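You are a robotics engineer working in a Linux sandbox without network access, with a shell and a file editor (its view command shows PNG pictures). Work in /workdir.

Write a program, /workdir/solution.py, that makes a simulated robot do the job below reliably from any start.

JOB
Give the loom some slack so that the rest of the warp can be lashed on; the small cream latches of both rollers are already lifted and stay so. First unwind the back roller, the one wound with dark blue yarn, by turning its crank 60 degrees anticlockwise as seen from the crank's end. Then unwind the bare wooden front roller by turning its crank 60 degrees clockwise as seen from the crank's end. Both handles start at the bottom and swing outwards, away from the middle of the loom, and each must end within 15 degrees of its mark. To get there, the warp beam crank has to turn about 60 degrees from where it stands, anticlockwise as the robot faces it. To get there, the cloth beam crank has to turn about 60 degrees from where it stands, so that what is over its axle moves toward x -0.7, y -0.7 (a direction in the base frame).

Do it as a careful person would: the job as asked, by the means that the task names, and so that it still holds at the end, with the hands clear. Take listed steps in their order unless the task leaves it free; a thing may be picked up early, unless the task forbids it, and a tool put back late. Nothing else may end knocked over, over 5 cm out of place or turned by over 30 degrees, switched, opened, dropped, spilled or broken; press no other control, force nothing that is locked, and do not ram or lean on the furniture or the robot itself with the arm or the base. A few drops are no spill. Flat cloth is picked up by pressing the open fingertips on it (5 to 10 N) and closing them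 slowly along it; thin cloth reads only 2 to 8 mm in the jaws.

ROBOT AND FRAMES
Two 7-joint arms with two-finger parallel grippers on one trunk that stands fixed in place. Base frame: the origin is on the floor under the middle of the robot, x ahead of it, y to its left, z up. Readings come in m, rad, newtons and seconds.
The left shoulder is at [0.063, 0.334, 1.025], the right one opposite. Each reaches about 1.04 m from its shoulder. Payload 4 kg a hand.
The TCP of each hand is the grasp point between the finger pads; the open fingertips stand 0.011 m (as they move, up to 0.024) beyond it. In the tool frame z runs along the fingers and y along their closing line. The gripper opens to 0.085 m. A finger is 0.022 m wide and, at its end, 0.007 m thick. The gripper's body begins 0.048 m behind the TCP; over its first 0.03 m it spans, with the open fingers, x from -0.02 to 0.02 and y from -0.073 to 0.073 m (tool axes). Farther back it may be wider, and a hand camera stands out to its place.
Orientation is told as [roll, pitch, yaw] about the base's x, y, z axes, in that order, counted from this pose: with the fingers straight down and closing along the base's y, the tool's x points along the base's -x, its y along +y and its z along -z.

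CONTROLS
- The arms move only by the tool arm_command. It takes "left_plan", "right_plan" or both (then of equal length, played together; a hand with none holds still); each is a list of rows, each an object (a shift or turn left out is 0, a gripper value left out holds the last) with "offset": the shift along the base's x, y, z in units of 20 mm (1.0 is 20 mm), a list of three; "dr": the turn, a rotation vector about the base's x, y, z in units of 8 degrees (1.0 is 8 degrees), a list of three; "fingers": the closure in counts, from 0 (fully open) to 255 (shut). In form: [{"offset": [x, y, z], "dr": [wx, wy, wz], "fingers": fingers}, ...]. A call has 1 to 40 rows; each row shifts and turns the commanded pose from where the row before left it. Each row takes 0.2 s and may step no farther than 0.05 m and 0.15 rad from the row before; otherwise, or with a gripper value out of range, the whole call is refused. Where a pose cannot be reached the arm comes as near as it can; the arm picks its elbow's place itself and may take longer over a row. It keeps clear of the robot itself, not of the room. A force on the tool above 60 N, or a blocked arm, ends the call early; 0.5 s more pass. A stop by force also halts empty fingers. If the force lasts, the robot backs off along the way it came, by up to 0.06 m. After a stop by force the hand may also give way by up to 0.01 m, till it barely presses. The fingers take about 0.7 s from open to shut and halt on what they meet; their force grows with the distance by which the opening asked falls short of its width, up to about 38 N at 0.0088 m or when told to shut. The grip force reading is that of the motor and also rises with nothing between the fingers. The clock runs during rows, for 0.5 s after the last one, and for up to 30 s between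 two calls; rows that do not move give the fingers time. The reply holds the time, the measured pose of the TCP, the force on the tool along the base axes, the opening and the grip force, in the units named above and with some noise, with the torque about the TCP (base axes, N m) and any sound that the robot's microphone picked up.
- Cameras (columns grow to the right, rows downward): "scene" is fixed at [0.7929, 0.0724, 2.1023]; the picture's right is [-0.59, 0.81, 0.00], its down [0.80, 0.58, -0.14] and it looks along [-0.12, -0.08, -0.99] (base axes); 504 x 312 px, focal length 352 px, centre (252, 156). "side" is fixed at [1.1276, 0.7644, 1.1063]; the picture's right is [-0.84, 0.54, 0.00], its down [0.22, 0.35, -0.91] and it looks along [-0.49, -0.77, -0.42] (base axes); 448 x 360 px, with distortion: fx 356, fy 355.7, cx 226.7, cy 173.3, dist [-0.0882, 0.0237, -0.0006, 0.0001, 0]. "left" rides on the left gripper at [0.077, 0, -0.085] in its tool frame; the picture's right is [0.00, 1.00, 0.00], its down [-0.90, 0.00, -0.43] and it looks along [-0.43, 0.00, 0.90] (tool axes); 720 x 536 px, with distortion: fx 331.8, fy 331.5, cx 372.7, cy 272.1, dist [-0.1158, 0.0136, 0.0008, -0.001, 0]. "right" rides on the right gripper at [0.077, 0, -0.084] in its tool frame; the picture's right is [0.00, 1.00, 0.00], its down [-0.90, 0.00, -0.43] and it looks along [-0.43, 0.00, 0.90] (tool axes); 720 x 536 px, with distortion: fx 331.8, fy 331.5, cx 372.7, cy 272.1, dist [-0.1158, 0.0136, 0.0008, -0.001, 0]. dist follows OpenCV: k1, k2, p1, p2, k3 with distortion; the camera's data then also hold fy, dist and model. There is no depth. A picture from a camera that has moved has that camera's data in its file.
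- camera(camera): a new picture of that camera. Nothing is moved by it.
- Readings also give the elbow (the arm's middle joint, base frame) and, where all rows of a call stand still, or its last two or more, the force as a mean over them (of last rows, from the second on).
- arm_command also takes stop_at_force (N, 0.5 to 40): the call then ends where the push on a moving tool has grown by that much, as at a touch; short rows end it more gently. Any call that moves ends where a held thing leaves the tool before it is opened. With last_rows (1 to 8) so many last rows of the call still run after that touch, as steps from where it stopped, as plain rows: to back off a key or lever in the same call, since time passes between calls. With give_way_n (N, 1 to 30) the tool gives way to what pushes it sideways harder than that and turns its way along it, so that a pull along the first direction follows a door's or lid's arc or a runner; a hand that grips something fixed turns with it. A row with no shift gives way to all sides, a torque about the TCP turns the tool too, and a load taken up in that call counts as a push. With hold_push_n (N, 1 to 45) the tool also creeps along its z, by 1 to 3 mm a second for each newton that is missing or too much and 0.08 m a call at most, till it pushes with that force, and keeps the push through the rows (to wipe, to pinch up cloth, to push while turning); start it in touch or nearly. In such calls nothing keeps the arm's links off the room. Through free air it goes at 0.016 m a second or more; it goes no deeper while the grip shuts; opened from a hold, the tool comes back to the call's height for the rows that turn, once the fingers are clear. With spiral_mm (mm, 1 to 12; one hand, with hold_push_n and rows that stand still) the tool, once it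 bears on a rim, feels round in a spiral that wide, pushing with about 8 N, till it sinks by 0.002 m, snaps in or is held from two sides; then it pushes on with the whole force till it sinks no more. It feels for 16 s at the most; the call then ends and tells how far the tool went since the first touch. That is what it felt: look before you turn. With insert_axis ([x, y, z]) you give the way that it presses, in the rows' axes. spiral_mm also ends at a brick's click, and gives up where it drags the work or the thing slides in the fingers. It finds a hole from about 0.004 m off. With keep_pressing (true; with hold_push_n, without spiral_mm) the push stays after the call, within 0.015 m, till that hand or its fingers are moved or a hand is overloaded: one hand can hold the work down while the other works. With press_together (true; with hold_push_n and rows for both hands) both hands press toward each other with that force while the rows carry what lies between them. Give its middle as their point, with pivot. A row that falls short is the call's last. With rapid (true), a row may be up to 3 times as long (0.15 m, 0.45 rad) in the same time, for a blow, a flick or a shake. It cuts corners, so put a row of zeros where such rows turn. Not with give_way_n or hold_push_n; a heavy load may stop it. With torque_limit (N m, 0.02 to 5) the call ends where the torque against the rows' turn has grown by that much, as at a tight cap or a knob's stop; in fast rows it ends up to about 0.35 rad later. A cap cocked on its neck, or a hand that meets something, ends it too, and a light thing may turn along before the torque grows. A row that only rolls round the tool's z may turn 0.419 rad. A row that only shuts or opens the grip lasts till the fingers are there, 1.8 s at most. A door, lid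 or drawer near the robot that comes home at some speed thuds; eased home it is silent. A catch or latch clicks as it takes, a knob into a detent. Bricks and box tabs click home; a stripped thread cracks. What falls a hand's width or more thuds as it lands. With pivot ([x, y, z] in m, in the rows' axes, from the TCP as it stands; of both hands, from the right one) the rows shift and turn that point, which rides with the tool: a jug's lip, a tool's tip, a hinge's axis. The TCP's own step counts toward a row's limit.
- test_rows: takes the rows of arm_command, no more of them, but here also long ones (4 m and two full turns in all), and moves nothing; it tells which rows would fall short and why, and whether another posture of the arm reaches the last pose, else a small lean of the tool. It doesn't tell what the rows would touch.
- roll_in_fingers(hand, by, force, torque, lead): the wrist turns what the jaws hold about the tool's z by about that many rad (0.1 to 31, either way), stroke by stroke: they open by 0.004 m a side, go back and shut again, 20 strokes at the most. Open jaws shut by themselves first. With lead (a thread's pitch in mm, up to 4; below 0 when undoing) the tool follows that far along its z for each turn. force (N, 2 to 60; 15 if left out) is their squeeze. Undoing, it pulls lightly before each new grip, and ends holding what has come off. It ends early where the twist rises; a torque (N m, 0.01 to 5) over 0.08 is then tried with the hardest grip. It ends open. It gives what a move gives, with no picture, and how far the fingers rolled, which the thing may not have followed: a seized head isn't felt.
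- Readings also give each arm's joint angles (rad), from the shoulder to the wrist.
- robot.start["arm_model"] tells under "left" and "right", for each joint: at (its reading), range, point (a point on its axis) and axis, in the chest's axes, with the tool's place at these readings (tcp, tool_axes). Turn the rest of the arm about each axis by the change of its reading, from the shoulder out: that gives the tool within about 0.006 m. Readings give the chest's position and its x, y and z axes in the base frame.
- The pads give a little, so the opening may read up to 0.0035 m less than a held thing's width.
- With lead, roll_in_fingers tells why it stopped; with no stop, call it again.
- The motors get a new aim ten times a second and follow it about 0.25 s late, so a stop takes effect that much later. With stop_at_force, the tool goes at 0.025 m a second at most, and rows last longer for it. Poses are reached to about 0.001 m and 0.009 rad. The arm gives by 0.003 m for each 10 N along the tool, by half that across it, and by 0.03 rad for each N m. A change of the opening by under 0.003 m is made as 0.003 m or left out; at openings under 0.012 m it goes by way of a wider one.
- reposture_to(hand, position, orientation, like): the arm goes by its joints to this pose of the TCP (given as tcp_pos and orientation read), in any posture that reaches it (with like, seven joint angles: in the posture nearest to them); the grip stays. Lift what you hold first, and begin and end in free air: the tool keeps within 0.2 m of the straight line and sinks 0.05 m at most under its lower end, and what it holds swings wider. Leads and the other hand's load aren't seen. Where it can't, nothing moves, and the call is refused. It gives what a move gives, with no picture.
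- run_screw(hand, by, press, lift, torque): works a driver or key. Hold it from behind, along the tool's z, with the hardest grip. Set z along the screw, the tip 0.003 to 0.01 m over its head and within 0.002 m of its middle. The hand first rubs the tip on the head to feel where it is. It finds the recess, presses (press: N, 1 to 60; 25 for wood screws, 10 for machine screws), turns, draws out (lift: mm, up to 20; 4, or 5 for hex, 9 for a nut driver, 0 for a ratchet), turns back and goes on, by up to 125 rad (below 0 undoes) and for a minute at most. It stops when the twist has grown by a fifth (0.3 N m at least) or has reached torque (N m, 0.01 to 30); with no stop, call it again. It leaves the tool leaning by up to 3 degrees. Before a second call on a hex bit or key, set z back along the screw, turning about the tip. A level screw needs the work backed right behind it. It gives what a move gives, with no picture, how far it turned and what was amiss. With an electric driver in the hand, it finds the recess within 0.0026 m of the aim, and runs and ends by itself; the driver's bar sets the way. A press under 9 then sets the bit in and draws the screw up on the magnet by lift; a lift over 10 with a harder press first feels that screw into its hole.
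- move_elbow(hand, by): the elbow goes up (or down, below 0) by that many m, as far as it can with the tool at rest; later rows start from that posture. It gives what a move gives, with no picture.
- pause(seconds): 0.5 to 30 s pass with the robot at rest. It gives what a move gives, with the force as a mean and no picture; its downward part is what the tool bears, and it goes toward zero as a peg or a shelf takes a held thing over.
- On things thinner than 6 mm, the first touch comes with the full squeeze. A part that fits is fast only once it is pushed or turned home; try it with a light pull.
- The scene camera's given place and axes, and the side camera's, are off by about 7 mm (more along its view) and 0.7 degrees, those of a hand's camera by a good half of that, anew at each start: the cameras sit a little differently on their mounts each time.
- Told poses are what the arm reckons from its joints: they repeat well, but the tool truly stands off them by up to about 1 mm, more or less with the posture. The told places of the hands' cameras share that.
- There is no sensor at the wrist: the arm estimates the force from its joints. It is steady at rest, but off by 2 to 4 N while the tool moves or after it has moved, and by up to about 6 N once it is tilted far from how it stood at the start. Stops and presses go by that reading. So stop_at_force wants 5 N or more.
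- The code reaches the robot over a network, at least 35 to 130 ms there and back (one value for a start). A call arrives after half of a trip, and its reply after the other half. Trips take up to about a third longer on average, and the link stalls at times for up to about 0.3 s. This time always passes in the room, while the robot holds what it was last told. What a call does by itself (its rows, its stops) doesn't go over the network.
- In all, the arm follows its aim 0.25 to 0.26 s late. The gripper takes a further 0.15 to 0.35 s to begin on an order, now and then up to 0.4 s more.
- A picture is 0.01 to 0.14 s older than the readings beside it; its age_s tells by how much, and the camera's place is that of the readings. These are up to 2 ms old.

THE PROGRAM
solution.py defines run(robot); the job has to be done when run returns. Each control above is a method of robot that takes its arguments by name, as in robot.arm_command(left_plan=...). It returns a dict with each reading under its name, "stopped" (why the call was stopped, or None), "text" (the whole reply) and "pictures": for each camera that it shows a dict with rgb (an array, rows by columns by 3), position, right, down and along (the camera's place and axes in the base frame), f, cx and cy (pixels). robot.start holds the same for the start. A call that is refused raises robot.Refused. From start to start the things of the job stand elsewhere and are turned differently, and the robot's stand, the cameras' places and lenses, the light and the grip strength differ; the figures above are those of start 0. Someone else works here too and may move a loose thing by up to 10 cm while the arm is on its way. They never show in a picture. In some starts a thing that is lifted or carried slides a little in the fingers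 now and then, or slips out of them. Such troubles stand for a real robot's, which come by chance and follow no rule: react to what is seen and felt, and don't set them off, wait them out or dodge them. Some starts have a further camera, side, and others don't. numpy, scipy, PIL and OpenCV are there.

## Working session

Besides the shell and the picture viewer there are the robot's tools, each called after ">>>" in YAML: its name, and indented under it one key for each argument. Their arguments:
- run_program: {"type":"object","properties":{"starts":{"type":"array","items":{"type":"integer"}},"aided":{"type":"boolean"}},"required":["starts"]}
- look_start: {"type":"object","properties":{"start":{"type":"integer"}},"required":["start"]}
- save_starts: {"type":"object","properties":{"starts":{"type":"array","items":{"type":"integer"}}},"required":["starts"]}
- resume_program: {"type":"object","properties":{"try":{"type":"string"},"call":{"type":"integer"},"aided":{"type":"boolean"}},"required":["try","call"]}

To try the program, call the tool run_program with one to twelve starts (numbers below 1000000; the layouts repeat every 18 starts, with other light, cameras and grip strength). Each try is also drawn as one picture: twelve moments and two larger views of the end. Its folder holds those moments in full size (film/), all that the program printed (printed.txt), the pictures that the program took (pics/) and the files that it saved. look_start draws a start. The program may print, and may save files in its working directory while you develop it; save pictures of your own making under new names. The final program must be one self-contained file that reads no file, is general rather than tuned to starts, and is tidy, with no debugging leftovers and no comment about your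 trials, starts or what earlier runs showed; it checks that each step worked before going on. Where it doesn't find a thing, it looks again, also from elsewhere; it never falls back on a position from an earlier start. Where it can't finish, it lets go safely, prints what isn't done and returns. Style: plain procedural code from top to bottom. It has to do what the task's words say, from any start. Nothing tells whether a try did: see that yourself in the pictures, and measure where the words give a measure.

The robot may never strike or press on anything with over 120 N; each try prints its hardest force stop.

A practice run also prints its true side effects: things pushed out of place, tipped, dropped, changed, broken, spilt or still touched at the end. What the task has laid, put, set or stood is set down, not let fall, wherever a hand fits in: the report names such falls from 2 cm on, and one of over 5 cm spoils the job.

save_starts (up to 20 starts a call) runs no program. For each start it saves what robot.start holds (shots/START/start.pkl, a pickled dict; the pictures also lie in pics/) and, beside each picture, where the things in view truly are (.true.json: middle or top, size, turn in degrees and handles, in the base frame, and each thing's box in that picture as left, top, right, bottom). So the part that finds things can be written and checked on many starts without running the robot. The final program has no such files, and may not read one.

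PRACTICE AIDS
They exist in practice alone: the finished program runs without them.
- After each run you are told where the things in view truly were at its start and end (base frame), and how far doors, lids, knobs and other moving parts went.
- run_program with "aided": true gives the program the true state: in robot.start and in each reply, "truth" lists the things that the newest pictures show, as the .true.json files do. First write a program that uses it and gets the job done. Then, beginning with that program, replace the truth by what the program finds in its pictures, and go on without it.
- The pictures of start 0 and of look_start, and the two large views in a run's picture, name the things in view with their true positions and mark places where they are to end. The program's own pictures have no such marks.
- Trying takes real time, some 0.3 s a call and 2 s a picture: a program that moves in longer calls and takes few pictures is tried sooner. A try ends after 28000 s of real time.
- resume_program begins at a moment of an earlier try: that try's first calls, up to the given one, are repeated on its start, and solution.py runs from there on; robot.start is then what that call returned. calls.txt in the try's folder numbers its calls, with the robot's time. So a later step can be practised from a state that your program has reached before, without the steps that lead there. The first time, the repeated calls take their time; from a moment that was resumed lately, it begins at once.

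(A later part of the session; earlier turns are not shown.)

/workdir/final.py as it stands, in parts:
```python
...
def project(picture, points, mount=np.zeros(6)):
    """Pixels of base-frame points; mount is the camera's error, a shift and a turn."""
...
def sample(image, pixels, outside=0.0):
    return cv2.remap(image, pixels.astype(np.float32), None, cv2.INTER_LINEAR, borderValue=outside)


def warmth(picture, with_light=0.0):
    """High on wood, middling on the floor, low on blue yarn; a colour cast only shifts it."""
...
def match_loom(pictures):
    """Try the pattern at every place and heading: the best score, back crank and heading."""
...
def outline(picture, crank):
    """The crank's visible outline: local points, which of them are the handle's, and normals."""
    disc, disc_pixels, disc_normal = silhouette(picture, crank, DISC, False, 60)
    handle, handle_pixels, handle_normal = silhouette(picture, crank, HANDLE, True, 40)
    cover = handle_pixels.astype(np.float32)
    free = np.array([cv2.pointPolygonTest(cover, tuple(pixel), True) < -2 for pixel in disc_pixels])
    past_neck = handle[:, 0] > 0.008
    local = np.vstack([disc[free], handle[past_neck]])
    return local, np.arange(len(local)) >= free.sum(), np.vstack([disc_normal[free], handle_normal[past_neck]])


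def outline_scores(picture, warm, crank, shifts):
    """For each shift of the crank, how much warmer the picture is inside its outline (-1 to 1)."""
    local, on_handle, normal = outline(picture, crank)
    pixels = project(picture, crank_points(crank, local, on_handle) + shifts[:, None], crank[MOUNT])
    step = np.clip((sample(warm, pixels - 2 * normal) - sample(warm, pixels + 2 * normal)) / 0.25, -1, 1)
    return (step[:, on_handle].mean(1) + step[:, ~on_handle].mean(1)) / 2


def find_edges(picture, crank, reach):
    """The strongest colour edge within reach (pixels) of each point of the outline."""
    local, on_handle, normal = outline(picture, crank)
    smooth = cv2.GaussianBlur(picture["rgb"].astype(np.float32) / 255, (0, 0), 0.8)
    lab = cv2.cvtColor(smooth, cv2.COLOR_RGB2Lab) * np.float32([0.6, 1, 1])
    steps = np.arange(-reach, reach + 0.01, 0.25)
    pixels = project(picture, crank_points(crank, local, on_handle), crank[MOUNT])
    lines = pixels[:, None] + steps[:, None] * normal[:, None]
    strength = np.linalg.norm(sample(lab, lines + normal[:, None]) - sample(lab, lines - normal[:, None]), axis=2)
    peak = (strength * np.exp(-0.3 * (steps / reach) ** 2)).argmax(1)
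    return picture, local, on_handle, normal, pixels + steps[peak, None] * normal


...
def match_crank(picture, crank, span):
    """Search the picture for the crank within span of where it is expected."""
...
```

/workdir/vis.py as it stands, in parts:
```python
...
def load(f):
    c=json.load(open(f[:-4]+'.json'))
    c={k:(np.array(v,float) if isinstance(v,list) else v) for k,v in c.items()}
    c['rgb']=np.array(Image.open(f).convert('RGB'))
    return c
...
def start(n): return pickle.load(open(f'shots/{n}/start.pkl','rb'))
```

View /workdir/runs/010_start12/film.png

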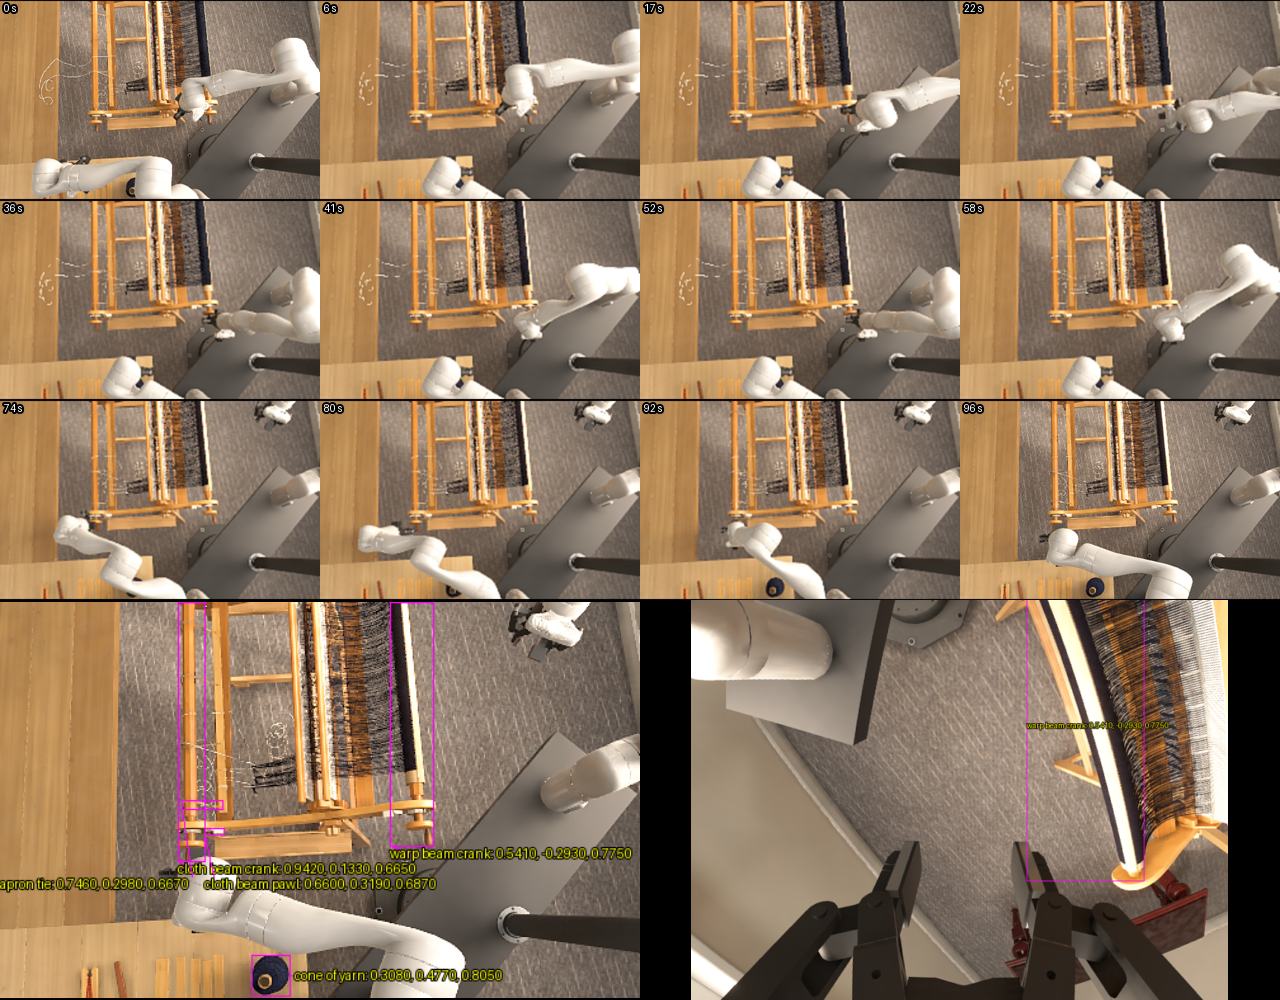

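```bash
cd /workdir && sed -n 1,40p vis.py && cat > coarse_all.py <<'E'
import pickle, numpy as np, final as F, vis
from multiprocessing import Pool
TR={'A':((0.409,-0.162),135),'B':((0.455,0.175),180),'C':((0.268,-0.021),135),'D':((0.405,0.225),180),'E':((0.409,-0.091),135)}
def kind(n):
    m=n%18
    return 'B' if m in(1,5,16) else 'C' if m in(2,12,17) else 'D' if m==3 else 'E' if m==9 else 'A'
def f(n):
    s=pickle.load(open(f'shots/{n}/start.pkl','rb'))
    sc,o,h=F.match_loom([s['pictures']['scene']]); t,th=TR[kind(n)]
    return n,kind(n),round(float(sc),2),round(float(np.linalg.norm(o[:2]-t)),3),h-th
with Pool(4) as p: R=p.map(f,range(78))
R.sort(key=lambda r:r[2]); print(R[:12]); print(sorted(R,key=lambda r:-r[3])[:6]); print(max(abs(r[4]) for r in R))
E
python3 coarse_all.py; awk 'length>110' final.py | wc -l; python3 -m pyflakes final.py
```

```text
import numpy as np, cv2, json, glob, pickle
from PIL import Image
from scipy.spatial.transform import Rotation as Rot
np.set_printoptions(precision=4,suppress=True,linewidth=200)
def load(f):
    c=json.load(open(f[:-4]+'.json'))
    c={k:(np.array(v,float) if isinstance(v,list) else v) for k,v in c.items()}
    c['rgb']=np.array(Image.open(f).convert('RGB'))
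    return c
def project(c,P):
    A=np.stack([c['right'],c['down'],c['along']])
    q=(np.asarray(P)-c['position'])@A.T
    x=q[...,0]/q[...,2];y=q[...,1]/q[...,2]
    k1,k2,p1,p2,k3=c.get('dist',np.zeros(5))
    r=x*x+y*y;g=1+r*(k1+r*(k2+r*k3))
    xd=x*g+2*p1*x*y+p2*(r+2*x*x);yd=y*g+p1*(r+2*y*y)+2*p2*x*y
    return np.stack([c['cx']+c['f']*xd,c['cy']+c.get('fy',c['f'])*yd],-1)
def ortho(c,o,ex,ey,w,h,res):
    X,Y=np.meshgrid((np.arange(w)-w/2)*res,(np.arange(h)-h/2)*res)
    uv=project(c,o+X[...,None]*ex+Y[...,None]*ey).astype(np.float32)
    return cv2.remap(c['rgb'],uv[...,0],uv[...,1],cv2.INTER_CUBIC)
UP=np.array([0,0,1.])
def true_loom(n):
    T={}
    for f in glob.glob(f'shots/{n}/pics/*.true.json'):
        for t in json.load(open(f))['things']: T.setdefault(t['name'],t)
    t=T['warp beam crank']; u=-np.array(t['axis'],float);u/=np.linalg.norm(u)
    o=np.array(t['handles'][0])-0.024*u; o[2]=0
    return o,u,np.cross(-UP,u)
def start(n): return pickle.load(open(f'shots/{n}/start.pkl','rb'))
[(54, 'A', 0.57, 0.012, -1), (73, 'B', 0.58, 0.007, 0), (69, 'A', 0.59, 0.02, 1), (65, 'A', 0.6, 0.012, 1), (1, 'B', 0.62, 0.007, 0), (19, 'B', 0.63, 0.016, 0), (6, 'A', 0.64, 0.024, 1), (61, 'A', 0.64, 0.012, 1), (23, 'B', 0.65, 0.016, 0), (53, 'C', 0.65, 0.064, 1), (34, 'B', 0.66, 0.007, 0), (57, 'D', 0.66, 0.007, 0)]
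[(53, 'C', 0.65, 0.064, 1), (51, 'A', 0.91, 0.034, -1), (38, 'C', 0.86, 0.03, -1), (41, 'B', 0.7, 0.029, 0), (2, 'C', 0.87, 0.029, 1), (5, 'B', 0.68, 0.025, 0)]
2
2
python3.13: No module named pyflakes
```

```bash
cd /workdir && python3 - <<'E'
s=open('final.py').read()
def rep(a,b):
    global s
    assert s.count(a)==1,a
    s=s.replace(a,b)
rep('''    return local, np.arange(len(local)) >= free.sum(), np.vstack([disc_normal[free], handle_normal[past_neck]])
''','''    normal = np.vstack([disc_normal[free], handle_normal[past_neck]])
    return local, np.arange(len(local)) >= free.sum(), normal
''')
rep('''    strength = np.linalg.norm(sample(lab, lines + normal[:, None]) - sample(lab, lines - normal[:, None]), axis=2)
''','''    contrast = sample(lab, lines + normal[:, None]) - sample(lab, lines - normal[:, None])
    strength = np.linalg.norm(contrast, axis=2)
''')
open('final.py','w').write(s)
E
awk 'length>110' final.py | wc -l; cp final.py solution.py; python3 -c "import solution"; grep -n "open(\|print(" solution.py; wc -l solution.py
```

```text
0
510:            print(f"The {hand} hand could not be lifted: {refusal}")
525:            print(f"The {name} roller is unwound by {abs(turned):.0f} degrees.")
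532:        print(f"Stopped: {trouble}. Rollers not unwound: {', '.join(to_do) or 'none'}.")
532 solution.py
```

>>> run_program:
  starts: [180001,180002,180003,180004,180005,180006,180007,180009,180012,180016,180017,180008]

```text
start 180001: the program ran to its end; ended at 113 s after 66 calls; force stops 0; side effects: none; picture: runs/011_start180001/film.png
truly, at the start (base frame, m): warp beam crank middle [0.84, 0.175, 0.775], turned to -0.0 degrees (shut 0.0, open 360.0); cloth beam crank middle [0.822, 0.76, 0.665], turned to -0.0 degrees (shut 0.0, open 360.0); cone of yarn middle [0.21, 0.555, 0.805], turned -20.0 degrees; warp beam pawl middle [0.491, 0.242, 0.797], turned to 100.0 degrees (shut 0.0, open 100.0); cloth beam pawl middle [0.491, 0.692, 0.687], turned to 100.0 degrees (shut 0.0, open 100.0); warp bundle middle [0.611, 0.391, 0.744]; marker thread middle [0.593, 0.437, 0.678]; warp bundle middle [0.638, 0.387, 0.74]; apron tie middle [0.56, 0.738, 0.666]; cone of yarn middle [0.07, 0.545, 0.805], turned -20.0 degrees; warp bundle middle [0.665, 0.388, 0.731]; knot tail middle [0.622, 0.599, 0.626]; knot tail middle [0.645, 0.591, 0.628]; warp bundle middle [0.694, 0.358, 0.714]; knot tail middle [0.67, 0.591, 0.612]; warp bundle middle [0.725, 0.359, 0.712]
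truly, at the end (base frame, m): warp beam crank middle [0.84, 0.175, 0.775], turned to -60.5 degrees (shut 0.0, open 360.0); cloth beam crank middle [0.822, 0.76, 0.665], turned to -59.4 degrees (shut 0.0, open 360.0); warp beam pawl middle [0.491, 0.242, 0.797], turned to 100.0 degrees (shut 0.0, open 100.0); cone of yarn middle [0.21, 0.555, 0.805], turned -20.0 degrees; cone of yarn middle [0.07, 0.545, 0.805], turned -20.0 degrees; warp bundle middle [0.61, 0.401, 0.72]
truly, parts that move: warp beam crank turns from 0 (shut) to 360 (open) degrees: -0 at the start, -60.5 to -0 on the way, -60.5 at the end; cloth beam crank turns from 0 (shut) to 360 (open) degrees: -0 at the start, -59.4 to 1 on the way, -59.4 at the end; warp beam pawl turns from 0 (shut) to 100 (open) degrees: 100 at the start, 100 to 100 on the way, 100 at the end; cloth beam pawl turns from 0 (shut) to 100 (open) degrees: 100 at the start, 100 to 100 on the way, 100 at the end
The back roller is unwound by 61 degrees.
The front roller is unwound by 59 degrees.

start 180002: the program ran to its end; ended at 113 s after 63 calls; force stops 0; side effects: none; picture: runs/011_start180002/film.png
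truly, at the start (base frame, m): warp beam crank middle [0.541, -0.293, 0.775], turned to -0.0 degrees (shut 0.0, open 360.0); cloth beam crank middle [0.942, 0.133, 0.665], turned to -0.0 degrees (shut 0.0, open 360.0); warp beam pawl middle [0.342, 0.001, 0.797], turned to 100.0 degrees (shut 0.0, open 100.0); cone of yarn middle [0.352, 0.433, 0.805], turned -65.0 degrees; cone of yarn middle [0.246, 0.525, 0.805], turned -65.0 degrees; warp bundle middle [0.532, 0.021, 0.744]; warp bundle middle [0.549, 0.0, 0.74]; warp stick middle [0.277, 0.683, 0.721], turned 136.0 degrees; warp bundle middle [0.568, -0.019, 0.731]; reel of cord middle [0.175, 0.638, 0.77], turned 135.0 degrees; warp stick middle [0.291, 0.713, 0.721], turned 135.0 degrees; warp stick middle [0.317, 0.731, 0.721], turned 135.0 degrees; warp stick middle [0.343, 0.749, 0.721], turned 136.0 degrees; warp bundle middle [0.567, -0.06, 0.714]; marker thread middle [0.552, 0.067, 0.678]; pick-up stick middle [0.385, 0.785, 0.722], turned 133.0 degrees
truly, at the end (base frame, m): warp beam crank middle [0.541, -0.293, 0.775], turned to -59.9 degrees (shut 0.0, open 360.0); cloth beam crank middle [0.942, 0.133, 0.665], turned to -60.0 degrees (shut 0.0, open 360.0); cone of yarn middle [0.352, 0.433, 0.805], turned -65.0 degrees; cone of yarn middle [0.246, 0.525, 0.805], turned -65.0 degrees; reel of cord middle [0.175, 0.638, 0.77], turned 135.0 degrees
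truly, parts that move: warp beam crank turns from 0 (shut) to 360 (open) degrees: -0 at the start, -59.9 to 0.4 on the way, -59.9 at the end; cloth beam crank turns from 0 (shut) to 360 (open) degrees: -0 at the start, -60 to -0 on the way, -60 at the end; warp beam pawl turns from 0 (shut) to 100 (open) degrees: 100 at the start, 100 to 100 on the way, 100 at the end; cloth beam pawl turns from 0 (shut) to 100 (open) degrees: 100 at the start, 100 to 100 on the way, 100 at the end
The back roller is unwound by 59 degrees.
The front roller is unwound by 60 degrees.

start 180003: the program ran to its end; ended at 114 s after 64 calls; force stops 0; side effects: none; picture: runs/011_start180003/film.png
truly, at the start (base frame, m): warp beam crank middle [0.79, 0.225, 0.775], turned to -0.0 degrees (shut 0.0, open 360.0); cloth beam crank middle [0.772, 0.81, 0.665], turned to -0.0 degrees (shut 0.0, open 360.0); warp beam pawl middle [0.441, 0.292, 0.797], turned to 100.0 degrees (shut 0.0, open 100.0); warp bundle middle [0.561, 0.441, 0.744]; warp bundle middle [0.588, 0.437, 0.74]; cone of yarn middle [0.085, 0.605, 0.805], turned -20.0 degrees; warp bundle middle [0.615, 0.438, 0.731]; cloth beam pawl middle [0.441, 0.742, 0.687], turned to 100.0 degrees (shut 0.0, open 100.0); warp bundle middle [0.644, 0.408, 0.714]; warp bundle middle [0.675, 0.409, 0.712]; knot tail middle [0.572, 0.649, 0.626]; knot tail middle [0.595, 0.641, 0.628]; warp bundle middle [0.704, 0.409, 0.713]; apron tie middle [0.51, 0.788, 0.666]
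truly, at the end (base frame, m): warp beam crank middle [0.79, 0.225, 0.775], turned to -60.4 degrees (shut 0.0, open 360.0); cloth beam crank middle [0.772, 0.81, 0.665], turned to -60.2 degrees (shut 0.0, open 360.0); warp beam pawl middle [0.441, 0.292, 0.797], turned to 100.0 degrees (shut 0.0, open 100.0); warp bundle middle [0.56, 0.451, 0.72]; warp bundle middle [0.587, 0.449, 0.72]; cone of yarn middle [0.085, 0.605, 0.805], turned -20.0 degrees
truly, parts that move: warp beam crank turns from 0 (shut) to 360 (open) degrees: -0 at the start, -60.4 to -0 on the way, -60.4 at the end; cloth beam crank turns from 0 (shut) to 360 (open) degrees: -0 at the start, -60.2 to 0.3 on the way, -60.2 at the end; warp beam pawl turns from 0 (shut) to 100 (open) degrees: 100 at the start, 100 to 100 on the way, 100 at the end; cloth beam pawl turns from 0 (shut) to 100 (open) degrees: 100 at the start, 100 to 100 on the way, 100 at the end
The back roller is unwound by 60 degrees.
The front roller is unwound by 60 degrees.

start 180004: the program ran to its end; ended at 111 s after 63 calls; force stops 0; side effects: none; picture: runs/011_start180004/film.png
truly, at the start (base frame, m): warp beam crank middle [0.682, -0.435, 0.775], turned to -0.0 degrees (shut 0.0, open 360.0); cloth beam crank middle [1.083, -0.009, 0.665], turned to -0.0 degrees (shut 0.0, open 360.0); warp beam pawl middle [0.483, -0.14, 0.797], turned to 100.0 degrees (shut 0.0, open 100.0); cone of yarn middle [0.448, 0.337, 0.805], turned -65.0 degrees; warp bundle middle [0.673, -0.12, 0.744]; warp bundle middle [0.69, -0.142, 0.74]; threading hook middle [0.67, 0.616, 0.724], turned 147.0 degrees; warp bundle middle [0.71, -0.161, 0.731]; cone of yarn middle [0.342, 0.429, 0.805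], turned -65.0 degrees; warp bundle middle [0.709, -0.202, 0.714]; marker thread middle [0.693, -0.075, 0.678]; warp bundle middle [0.731, -0.223, 0.712]; marker thread middle [0.647, -0.114, 0.625]; warp bundle middle [0.752, -0.244, 0.713]; warp stick middle [0.439, 0.653, 0.721], turned 135.0 degrees; warp stick middle [0.373, 0.587, 0.721], turned 136.0 degrees
truly, at the end (base frame, m): warp beam crank middle [0.682, -0.435, 0.775], turned to -60.2 degrees (shut 0.0, open 360.0); cloth beam crank middle [1.083, -0.008, 0.665], turned to -60.3 degrees (shut 0.0, open 360.0); cone of yarn middle [0.342, 0.429, 0.805], turned -65.0 degrees; cone of yarn middle [0.448, 0.337, 0.805], turned -65.0 degrees; reel of cord middle [0.272, 0.542, 0.77], turned 135.0 degrees; warp beam pawl middle [0.483, -0.14, 0.797], turned to 100.0 degrees (shut 0.0, open 100.0); warp stick middle [0.373, 0.587, 0.721], turned 136.0 degrees; warp stick middle [0.387, 0.617, 0.721], turned 135.0 degrees; tape measure middle [0.186, 0.613, 0.753], turned 160.0 degrees; warp stick middle [0.413, 0.635, 0.721], turned 135.0 degrees
truly, parts that move: warp beam crank turns from 0 (shut) to 360 (open) degrees: -0 at the start, -60.2 to 0.4 on the way, -60.2 at the end; cloth beam crank turns from 0 (shut) to 360 (open) degrees: -0 at the start, -60.3 to -0 on the way, -60.3 at the end; warp beam pawl turns from 0 (shut) to 100 (open) degrees: 100 at the start, 100 to 100 on the way, 100 at the end; cloth beam pawl turns from 0 (shut) to 100 (open) degrees: 100 at the start, 100 to 100 on the way, 100 at the end
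The back roller is unwound by 60 degrees.
The front roller is unwound by 60 degrees.

start 180005: the program ran to its end; ended at 119 s after 66 calls; force stops 0; side effects: none; picture: runs/011_start180005/film.png
truly, at the start (base frame, m): warp beam crank middle [0.84, 0.175, 0.775], turned to -0.0 degrees (shut 0.0, open 360.0); cloth beam crank middle [0.822, 0.76, 0.665], turned to -0.0 degrees (shut 0.0, open 360.0); warp beam pawl middle [0.491, 0.242, 0.797], turned to 100.0 degrees (shut 0.0, open 100.0); cloth beam pawl middle [0.491, 0.693, 0.687], turned to 100.0 degrees (shut 0.0, open 100.0); apron tie middle [0.559, 0.738, 0.666]; cone of yarn middle [0.138, 0.555, 0.805], turned -20.0 degrees; warp bundle middle [0.611, 0.391, 0.744]; marker thread middle [0.593, 0.437, 0.678]; knot tail middle [0.621, 0.599, 0.626]; warp bundle middle [0.638, 0.388, 0.74]; knot tail middle [0.645, 0.591, 0.628]; warp bundle middle [0.665, 0.388, 0.731]; knot tail middle [0.669, 0.591, 0.612]; apron tie middle [0.736, 0.739, 0.666]
truly, at the end (base frame, m): warp beam crank middle [0.84, 0.175, 0.775], turned to -59.8 degrees (shut 0.0, open 360.0); cloth beam crank middle [0.822, 0.76, 0.665], turned to -60.4 degrees (shut 0.0, open 360.0); warp beam pawl middle [0.491, 0.242, 0.797], turned to 100.0 degrees (shut 0.0, open 100.0); cone of yarn middle [0.138, 0.555, 0.805], turned -20.0 degrees; warp bundle middle [0.61, 0.401, 0.72]
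truly, parts that move: warp beam crank turns from 0 (shut) to 360 (open) degrees: -0 at the start, -59.8 to -0 on the way, -59.8 at the end; cloth beam crank turns from 0 (shut) to 360 (open) degrees: -0 at the start, -60.4 to 0.5 on the way, -60.4 at the end; warp beam pawl turns from 0 (shut) to 100 (open) degrees: 100 at the start, 100 to 100 on the way, 100 at the end; cloth beam pawl turns from 0 (shut) to 100 (open) degrees: 100 at the start, 100 to 100 on the way, 100 at the end
The back roller is unwound by 60 degrees.
The front roller is unwound by 60 degrees.

start 180006: the program ran to its end; ended at 121 s after 63 calls; force stops 0; side effects: none; picture: runs/011_start180006/film.png
truly, at the start (base frame, m): warp beam crank middle [0.682, -0.435, 0.775], turned to -0.0 degrees (shut 0.0, open 360.0); cloth beam crank middle [1.083, -0.009, 0.665], turned to -0.0 degrees (shut 0.0, open 360.0); cone of yarn middle [0.459, 0.326, 0.805], turned -65.0 degrees; warp beam pawl middle [0.483, -0.14, 0.797], turned to 100.0 degrees (shut 0.0, open 100.0); cone of yarn middle [0.353, 0.418, 0.805], turned -65.0 degrees; warp bundle middle [0.673, -0.12, 0.744]; warp bundle middle [0.69, -0.142, 0.74]; warp bundle middle [0.71, -0.161, 0.731]; warp stick middle [0.384, 0.576, 0.721], turned 136.0 degrees; marker thread middle [0.693, -0.075, 0.678]; reel of cord middle [0.282, 0.531, 0.77], turned 135.0 degrees; cloth beam pawl middle [0.802, 0.178, 0.687], turned to 100.0 degrees (shut 0.0, open 100.0); threading hook middle [0.681, 0.606, 0.724], turned 147.0 degrees; warp bundle middle [0.709, -0.202, 0.714]; warp stick middle [0.397, 0.607, 0.721], turned 135.0 degrees; warp stick middle [0.424, 0.624, 0.721], turned 135.0 degrees
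truly, at the end (base frame, m): warp beam crank middle [0.682, -0.435, 0.775], turned to -61.8 degrees (shut 0.0, open 360.0); cloth beam crank middle [1.083, -0.008, 0.665], turned to -58.2 degrees (shut 0.0, open 360.0); cone of yarn middle [0.353, 0.418, 0.805], turned -65.0 degrees; cone of yarn middle [0.459, 0.326, 0.805], turned -65.0 degrees; reel of cord middle [0.282, 0.531, 0.77], turned 135.0 degrees; warp beam pawl middle [0.483, -0.14, 0.797], turned to 100.0 degrees (shut 0.0, open 100.0); warp stick middle [0.384, 0.576, 0.721], turned 136.0 degrees; warp stick middle [0.397, 0.607, 0.721], turned 135.0 degrees; tape measure middle [0.197, 0.602, 0.753], turned 160.0 degrees; warp stick middle [0.424, 0.624, 0.721], turned 135.0 degrees; warp stick middle [0.45, 0.642, 0.721], turned 135.0 degrees
truly, parts that move: warp beam crank turns from 0 (shut) to 360 (open) degrees: -0 at the start, -61.8 to -0 on the way, -61.8 at the end; cloth beam crank turns from 0 (shut) to 360 (open) degrees: -0 at the start, -58.2 to 1.1 on the way, -58.2 at the end; warp beam pawl turns from 0 (shut) to 100 (open) degrees: 100 at the start, 100 to 100 on the way, 100 at the end; cloth beam pawl turns from 0 (shut) to 100 (open) degrees: 100 at the start, 100 to 100 on the way, 100 at the end
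The back roller is unwound by 62 degrees.
The front roller is unwound by 58 degrees.

start 180007: the program ran to its end; ended at 121 s after 63 calls; force stops 0; side effects: none; picture: runs/011_start180007/film.png
truly, at the start (base frame, m): warp beam crank middle [0.682, -0.435, 0.775], turned to -0.0 degrees (shut 0.0, open 360.0); cloth beam crank middle [1.083, -0.009, 0.665], turned to -0.0 degrees (shut 0.0, open 360.0); warp beam pawl middle [0.483, -0.14, 0.797], turned to 100.0 degrees (shut 0.0, open 100.0); cone of yarn middle [0.508, 0.277, 0.805], turned -65.0 degrees; cone of yarn middle [0.402, 0.369, 0.805], turned -65.0 degrees; warp bundle middle [0.673, -0.12, 0.744]; warp bundle middle [0.69, -0.142, 0.74]; warp bundle middle [0.71, -0.161, 0.731]; warp bundle middle [0.709, -0.202, 0.714]; marker thread middle [0.693, -0.075, 0.678]; warp bundle middle [0.731, -0.223, 0.712]; marker thread middle [0.647, -0.114, 0.625]; reel of cord middle [0.331, 0.482, 0.77], turned 135.0 degrees; warp bundle middle [0.752, -0.244, 0.713]; warp stick middle [0.433, 0.527, 0.721], turned 136.0 degrees; warp stick middle [0.446, 0.558, 0.721], turned 135.0 degrees
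truly, at the end (base frame, m): warp beam crank middle [0.682, -0.435, 0.775], turned to -60.5 degrees (shut 0.0, open 360.0); cloth beam crank middle [1.083, -0.008, 0.665], turned to -60.3 degrees (shut 0.0, open 360.0); cone of yarn middle [0.402, 0.369, 0.805], turned -65.0 degrees; reel of cord middle [0.331, 0.482, 0.77], turned 135.0 degrees; cone of yarn middle [0.508, 0.277, 0.805], turned -65.0 degrees; tape measure middle [0.246, 0.553, 0.753], turned 160.0 degrees; warp stick middle [0.433, 0.527, 0.721], turned 136.0 degrees; warp beam pawl middle [0.483, -0.14, 0.797], turned to 100.0 degrees (shut 0.0, open 100.0); warp stick middle [0.446, 0.558, 0.721], turned 135.0 degrees; warp stick middle [0.472, 0.576, 0.721], turned 135.0 degrees; warp stick middle [0.499, 0.593, 0.721], turned 135.0 degrees
truly, parts that move: warp beam crank turns from 0 (shut) to 360 (open) degrees: -0 at the start, -60.5 to -0 on the way, -60.5 at the end; cloth beam crank turns from 0 (shut) to 360 (open) degrees: -0 at the start, -60.3 to 1.3 on the way, -60.3 at the end; warp beam pawl turns from 0 (shut) to 100 (open) degrees: 100 at the start, 100 to 100 on the way, 100 at the end; cloth beam pawl turns from 0 (shut) to 100 (open) degrees: 100 at the start, 100 to 100 on the way, 100 at the end
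The back roller is unwound by 61 degrees.
The front roller is unwound by 60 degrees.

start 180009: the program ran to its end; ended at 109 s after 63 calls; force stops 0; side effects: none; picture: runs/011_start180009/film.png
truly, at the start (base frame, m): warp beam crank middle [0.682, -0.364, 0.775], turned to -0.0 degrees (shut 0.0, open 360.0); cloth beam crank middle [1.083, 0.062, 0.665], turned to -0.0 degrees (shut 0.0, open 360.0); warp beam pawl middle [0.483, -0.07, 0.797], turned to 100.0 degrees (shut 0.0, open 100.0); cone of yarn middle [0.504, 0.351, 0.805], turned -65.0 degrees; cone of yarn middle [0.398, 0.443, 0.805], turned -65.0 degrees; warp bundle middle [0.673, -0.049, 0.744]; warp bundle middle [0.69, -0.071, 0.74]; warp bundle middle [0.71, -0.09, 0.731]; warp bundle middle [0.709, -0.131, 0.714]; warp bundle middle [0.731, -0.152, 0.712]; marker thread middle [0.693, -0.004, 0.678]; warp bundle middle [0.752, -0.174, 0.713]; marker thread middle [0.647, -0.043, 0.625]; warp stick middle [0.429, 0.602, 0.721], turned 136.0 degrees; reel of cord middle [0.327, 0.556, 0.77], turned 135.0 degrees; warp bundle middle [0.773, -0.196, 0.714]
truly, at the end (base frame, m): warp beam crank middle [0.682, -0.364, 0.775], turned to -61.1 degrees (shut 0.0, open 360.0); cloth beam crank middle [1.083, 0.062, 0.665], turned to -57.8 degrees (shut 0.0, open 360.0); cone of yarn middle [0.398, 0.443, 0.805], turned -65.0 degrees; cone of yarn middle [0.504, 0.351, 0.805], turned -65.0 degrees; reel of cord middle [0.327, 0.556, 0.77], turned 135.0 degrees; tape measure middle [0.243, 0.628, 0.753], turned 160.0 degrees; warp stick middle [0.429, 0.602, 0.721], turned 136.0 degrees; warp stick middle [0.443, 0.632, 0.721], turned 135.0 degrees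; warp beam pawl middle [0.483, -0.07, 0.797], turned to 100.0 degrees (shut 0.0, open 100.0)
truly, parts that move: warp beam crank turns from 0 (shut) to 360 (open) degrees: -0 at the start, -61.1 to -0 on the way, -61.1 at the end; cloth beam crank turns from 0 (shut) to 360 (open) degrees: -0 at the start, -57.8 to 0.9 on the way, -57.8 at the end; warp beam pawl turns from 0 (shut) to 100 (open) degrees: 100 at the start, 100 to 100 on the way, 100 at the end; cloth beam pawl turns from 0 (shut) to 100 (open) degrees: 100 at the start, 100 to 100 on the way, 100 at the end
The back roller is unwound by 60 degrees.
The front roller is unwound by 58 degrees.

start 180012: the program ran to its end; ended at 117 s after 63 calls; force stops 0; side effects: none; picture: runs/011_start180012/film.png
truly, at the start (base frame, m): warp beam crank middle [0.541, -0.293, 0.775], turned to -0.0 degrees (shut 0.0, open 360.0); cloth beam crank middle [0.942, 0.133, 0.665], turned to -0.0 degrees (shut 0.0, open 360.0); warp beam pawl middle [0.342, 0.001, 0.797], turned to 100.0 degrees (shut 0.0, open 100.0); warp bundle middle [0.532, 0.021, 0.744]; warp bundle middle [0.549, 0.0, 0.74]; warp bundle middle [0.568, -0.019, 0.731]; marker thread middle [0.552, 0.067, 0.678]; warp bundle middle [0.567, -0.06, 0.714]; cone of yarn middle [0.308, 0.477, 0.805], turned -65.0 degrees; marker thread middle [0.505, 0.027, 0.625]; warp bundle middle [0.59, -0.082, 0.712]; threading hook middle [0.529, 0.757, 0.724], turned 147.0 degrees; warp bundle middle [0.61, -0.103, 0.713]; cone of yarn middle [0.202, 0.569, 0.805], turned -65.0 degrees; warp bundle middle [0.631, -0.125, 0.714]; warp bundle middle [0.656, -0.143, 0.706]
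truly, at the end (base frame, m): warp beam crank middle [0.541, -0.293, 0.775], turned to -60.8 degrees (shut 0.0, open 360.0); cloth beam crank middle [0.942, 0.133, 0.665], turned to -60.6 degrees (shut 0.0, open 360.0); cone of yarn middle [0.308, 0.477, 0.805], turned -65.0 degrees; cone of yarn middle [0.202, 0.569, 0.805], turned -65.0 degrees
truly, parts that move: warp beam crank turns from 0 (shut) to 360 (open) degrees: -0 at the start, -60.8 to -0 on the way, -60.8 at the end; cloth beam crank turns from 0 (shut) to 360 (open) degrees: -0 at the start, -60.7 to -0 on the way, -60.6 at the end; warp beam pawl turns from 0 (shut) to 100 (open) degrees: 100 at the start, 100 to 100 on the way, 100 at the end; cloth beam pawl turns from 0 (shut) to 100 (open) degrees: 100 at the start, 100 to 100 on the way, 100 at the end
The back roller is unwound by 61 degrees.
The front roller is unwound by 60 degrees.

start 180016: the program ran to its end; ended at 125 s after 64 calls; force stops 0; side effects: none; picture: runs/011_start180016/film.png
truly, at the start (base frame, m): warp beam crank middle [0.84, 0.175, 0.775], turned to -0.0 degrees (shut 0.0, open 360.0); cloth beam crank middle [0.822, 0.76, 0.665], turned to -0.0 degrees (shut 0.0, open 360.0); cone of yarn middle [0.17, 0.527, 0.805], turned -20.0 degrees; cloth beam pawl middle [0.491, 0.693, 0.687], turned to 100.0 degrees (shut 0.0, open 100.0); warp bundle middle [0.611, 0.391, 0.744]; marker thread middle [0.593, 0.437, 0.678]; warp beam pawl middle [0.491, 0.242, 0.797], turned to 100.0 degrees (shut 0.0, open 100.0); warp bundle middle [0.638, 0.388, 0.74]; cone of yarn middle [0.03, 0.517, 0.805], turned -20.0 degrees; apron tie middle [0.559, 0.738, 0.666]; warp bundle middle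 [0.665, 0.388, 0.731]; knot tail middle [0.621, 0.599, 0.626]; knot tail middle [0.645, 0.591, 0.628]; warp bundle middle [0.694, 0.359, 0.714]; knot tail middle [0.669, 0.591, 0.612]; threading hook middle [0.129, 0.882, 0.724], turned -168.0 degrees
truly, at the end (base frame, m): warp beam crank middle [0.84, 0.175, 0.775], turned to -61.3 degrees (shut 0.0, open 360.0); cloth beam crank middle [0.822, 0.76, 0.665], turned to -60.1 degrees (shut 0.0, open 360.0); warp beam pawl middle [0.491, 0.242, 0.797], turned to 100.0 degrees (shut 0.0, open 100.0); cone of yarn middle [0.17, 0.527, 0.805], turned -20.0 degrees; warp bundle middle [0.609, 0.4, 0.72]; cone of yarn middle [0.03, 0.517, 0.805], turned -20.0 degrees
truly, parts that move: warp beam crank turns from 0 (shut) to 360 (open) degrees: -0 at the start, -61.4 to 0.5 on the way, -61.3 at the end; cloth beam crank turns from 0 (shut) to 360 (open) degrees: -0 at the start, -60.1 to 0.4 on the way, -60.1 at the end; cloth beam pawl turns from 0 (shut) to 100 (open) degrees: 100 at the start, 100 to 100 on the way, 100 at the end; warp beam pawl turns from 0 (shut) to 100 (open) degrees: 100 at the start, 100 to 100 on the way, 100 at the end
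The back roller is unwound by 60 degrees.
The front roller is unwound by 60 degrees.

start 180017: the program ran to its end; ended at 117 s after 63 calls; force stops 0; side effects: none; picture: runs/011_start180017/film.png
truly, at the start (base frame, m): warp beam crank middle [0.541, -0.293, 0.775], turned to -0.0 degrees (shut 0.0, open 360.0); cloth beam crank middle [0.942, 0.133, 0.665], turned to -0.0 degrees (shut 0.0, open 360.0); cone of yarn middle [0.357, 0.428, 0.805], turned -65.0 degrees; cone of yarn middle [0.251, 0.52, 0.805], turned -65.0 degrees; warp beam pawl middle [0.342, 0.001, 0.797], turned to 100.0 degrees (shut 0.0, open 100.0); reel of cord middle [0.18, 0.633, 0.77], turned 135.0 degrees; warp bundle middle [0.532, 0.021, 0.744]; warp bundle middle [0.549, 0.0, 0.74]; warp stick middle [0.282, 0.678, 0.721], turned 136.0 degrees; warp bundle middle [0.568, -0.019, 0.731]; warp stick middle [0.296, 0.709, 0.721], turned 135.0 degrees; warp stick middle [0.322, 0.726, 0.721], turned 135.0 degrees; marker thread middle [0.552, 0.067, 0.678]; warp bundle middle [0.567, -0.06, 0.714]; warp stick middle [0.348, 0.744, 0.721], turned 135.0 degrees; warp bundle middle [0.59, -0.082, 0.712]
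truly, at the end (base frame, m): warp beam crank middle [0.541, -0.293, 0.775], turned to -59.4 degrees (shut 0.0, open 360.0); cloth beam crank middle [0.942, 0.133, 0.665], turned to -60.0 degrees (shut 0.0, open 360.0); cone of yarn middle [0.357, 0.428, 0.805], turned -65.0 degrees; cone of yarn middle [0.251, 0.52, 0.805], turned -65.0 degrees
truly, parts that move: warp beam crank turns from 0 (shut) to 360 (open) degrees: -0 at the start, -59.4 to -0 on the way, -59.4 at the end; cloth beam crank turns from 0 (shut) to 360 (open) degrees: -0 at the start, -60.1 to -0 on the way, -60 at the end; warp beam pawl turns from 0 (shut) to 100 (open) degrees: 100 at the start, 100 to 100 on the way, 100 at the end; cloth beam pawl turns from 0 (shut) to 100 (open) degrees: 100 at the start, 100 to 100 on the way, 100 at the end
The back roller is unwound by 59 degrees.
The front roller is unwound by 59 degrees.

start 180008: the program ran to its end; ended at 115 s after 63 calls; force stops 0; side effects: none; picture: runs/011_start180008/film.png
truly, at the start (base frame, m): warp beam crank middle [0.682, -0.435, 0.775], turned to -0.0 degrees (shut 0.0, open 360.0); cloth beam crank middle [1.083, -0.009, 0.665], turned to -0.0 degrees (shut 0.0, open 360.0); warp beam pawl middle [0.483, -0.14, 0.797], turned to 100.0 degrees (shut 0.0, open 100.0); cone of yarn middle [0.456, 0.329, 0.805], turned -65.0 degrees; warp bundle middle [0.673, -0.12, 0.744]; cone of yarn middle [0.35, 0.421, 0.805], turned -65.0 degrees; warp bundle middle [0.69, -0.142, 0.74]; warp bundle middle [0.71, -0.161, 0.731]; marker thread middle [0.693, -0.075, 0.678]; marker thread middle [0.647, -0.114, 0.625]; warp bundle middle [0.709, -0.202, 0.714]; warp bundle middle [0.731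, -0.223, 0.712]; reel of cord middle [0.279, 0.534, 0.77], turned 135.0 degrees; warp bundle middle [0.752, -0.244, 0.713]; warp stick middle [0.381, 0.579, 0.721], turned 136.0 degrees; warp stick middle [0.395, 0.61, 0.721], turned 135.0 degrees
truly, at the end (base frame, m): warp beam crank middle [0.682, -0.435, 0.775], turned to -61.9 degrees (shut 0.0, open 360.0); cloth beam crank middle [1.083, -0.008, 0.665], turned to -58.8 degrees (shut 0.0, open 360.0); cone of yarn middle [0.35, 0.421, 0.805], turned -65.0 degrees; cone of yarn middle [0.456, 0.329, 0.805], turned -65.0 degrees; reel of cord middle [0.279, 0.534, 0.77], turned 135.0 degrees; warp beam pawl middle [0.483, -0.14, 0.797], turned to 100.0 degrees (shut 0.0, open 100.0); warp stick middle [0.381, 0.579, 0.721], turned 136.0 degrees; warp stick middle [0.395, 0.61, 0.721], turned 135.0 degrees; tape measure middle [0.195, 0.605, 0.753], turned 160.0 degrees; warp stick middle [0.421, 0.627, 0.721], turned 135.0 degrees; warp stick middle [0.447, 0.645, 0.721], turned 135.0 degrees
truly, parts that move: warp beam crank turns from 0 (shut) to 360 (open) degrees: -0 at the start, -62.3 to -0 on the way, -61.9 at the end; cloth beam crank turns from 0 (shut) to 360 (open) degrees: -0 at the start, -59.1 to 1.1 on the way, -58.8 at the end; warp beam pawl turns from 0 (shut) to 100 (open) degrees: 100 at the start, 100 to 100 on the way, 100 at the end; cloth beam pawl turns from 0 (shut) to 100 (open) degrees: 100 at the start, 100 to 100 on the way, 100 at the end
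The back roller is unwound by 62 degrees.
The front roller is unwound by 59 degrees.
```

```bash
cd /workdir && ls runs/011_start180001/pics | grep png | tr '\n' ' '; python3 - <<'E'
import glob, numpy as np, cv2, final as F, vis
rows=[]
for s in (180001,180005):
    ims=[]
    for f in sorted(glob.glob(f'runs/011_start{s}/pics/*_left.png'))[1:]:
        p=vis.load(f); cr=np.zeros(11); cr[:4]=0.455,0.76,0.665,180
        sh=np.array([(a,b,0) for a in np.arange(-.03,.031,.002) for b in np.arange(-.03,.031,.002)])
        sc=F.outline_scores(p,F.warmth(p),cr,sh); m=F.match_crank(p,cr,0.03)
        print(s,f[-12:],'score %.2f'%sc.max(),'accepted' if m else 'rejected')
        px=F.project(p,cr[None,:3])[0].astype(int)
        ims.append(cv2.resize(cv2.copyMakeBorder(p['rgb'],100,100,100,100,0)[px[1]+10:px[1]+190,px[0]+10:px[0]+190],None,fx=1.4,fy=1.4))
    rows.append(np.hstack(ims))
w=max(r.shape[1] for r in rows)
cv2.imwrite('m0.png',np.vstack([np.pad(r,((0,0),(0,w-r.shape[1]),(0,0))) for r in rows])[...,::-1])
E
```

```text
000_left.png 000_right.png 000_scene.png 000_side.png 006_scene.png 010_right.png 013_right.png 016_right.png 018_right.png 029_right.png 040_right.png 045_left.png 049_left.png 051_left.png 053_left.png 056_left.png 067_left.png 079_left.png 180001 045_left.png score 0.71 accepted
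180001 049_left.png score 0.67 accepted
180001 051_left.png score 0.61 rejected
180001 053_left.png score 0.65 accepted
180001 056_left.png score 0.62 accepted
180001 067_left.png score 0.63 rejected
180001 079_left.png score 0.56 rejected
180005 047_left.png score 0.63 accepted
180005 051_left.png score 0.64 accepted
180005 053_left.png score 0.58 accepted
180005 055_left.png score 0.68 accepted
180005 058_left.png score 0.61 accepted
180005 069_left.png score 0.59 rejected
180005 081_left.png score 0.57 rejected
```

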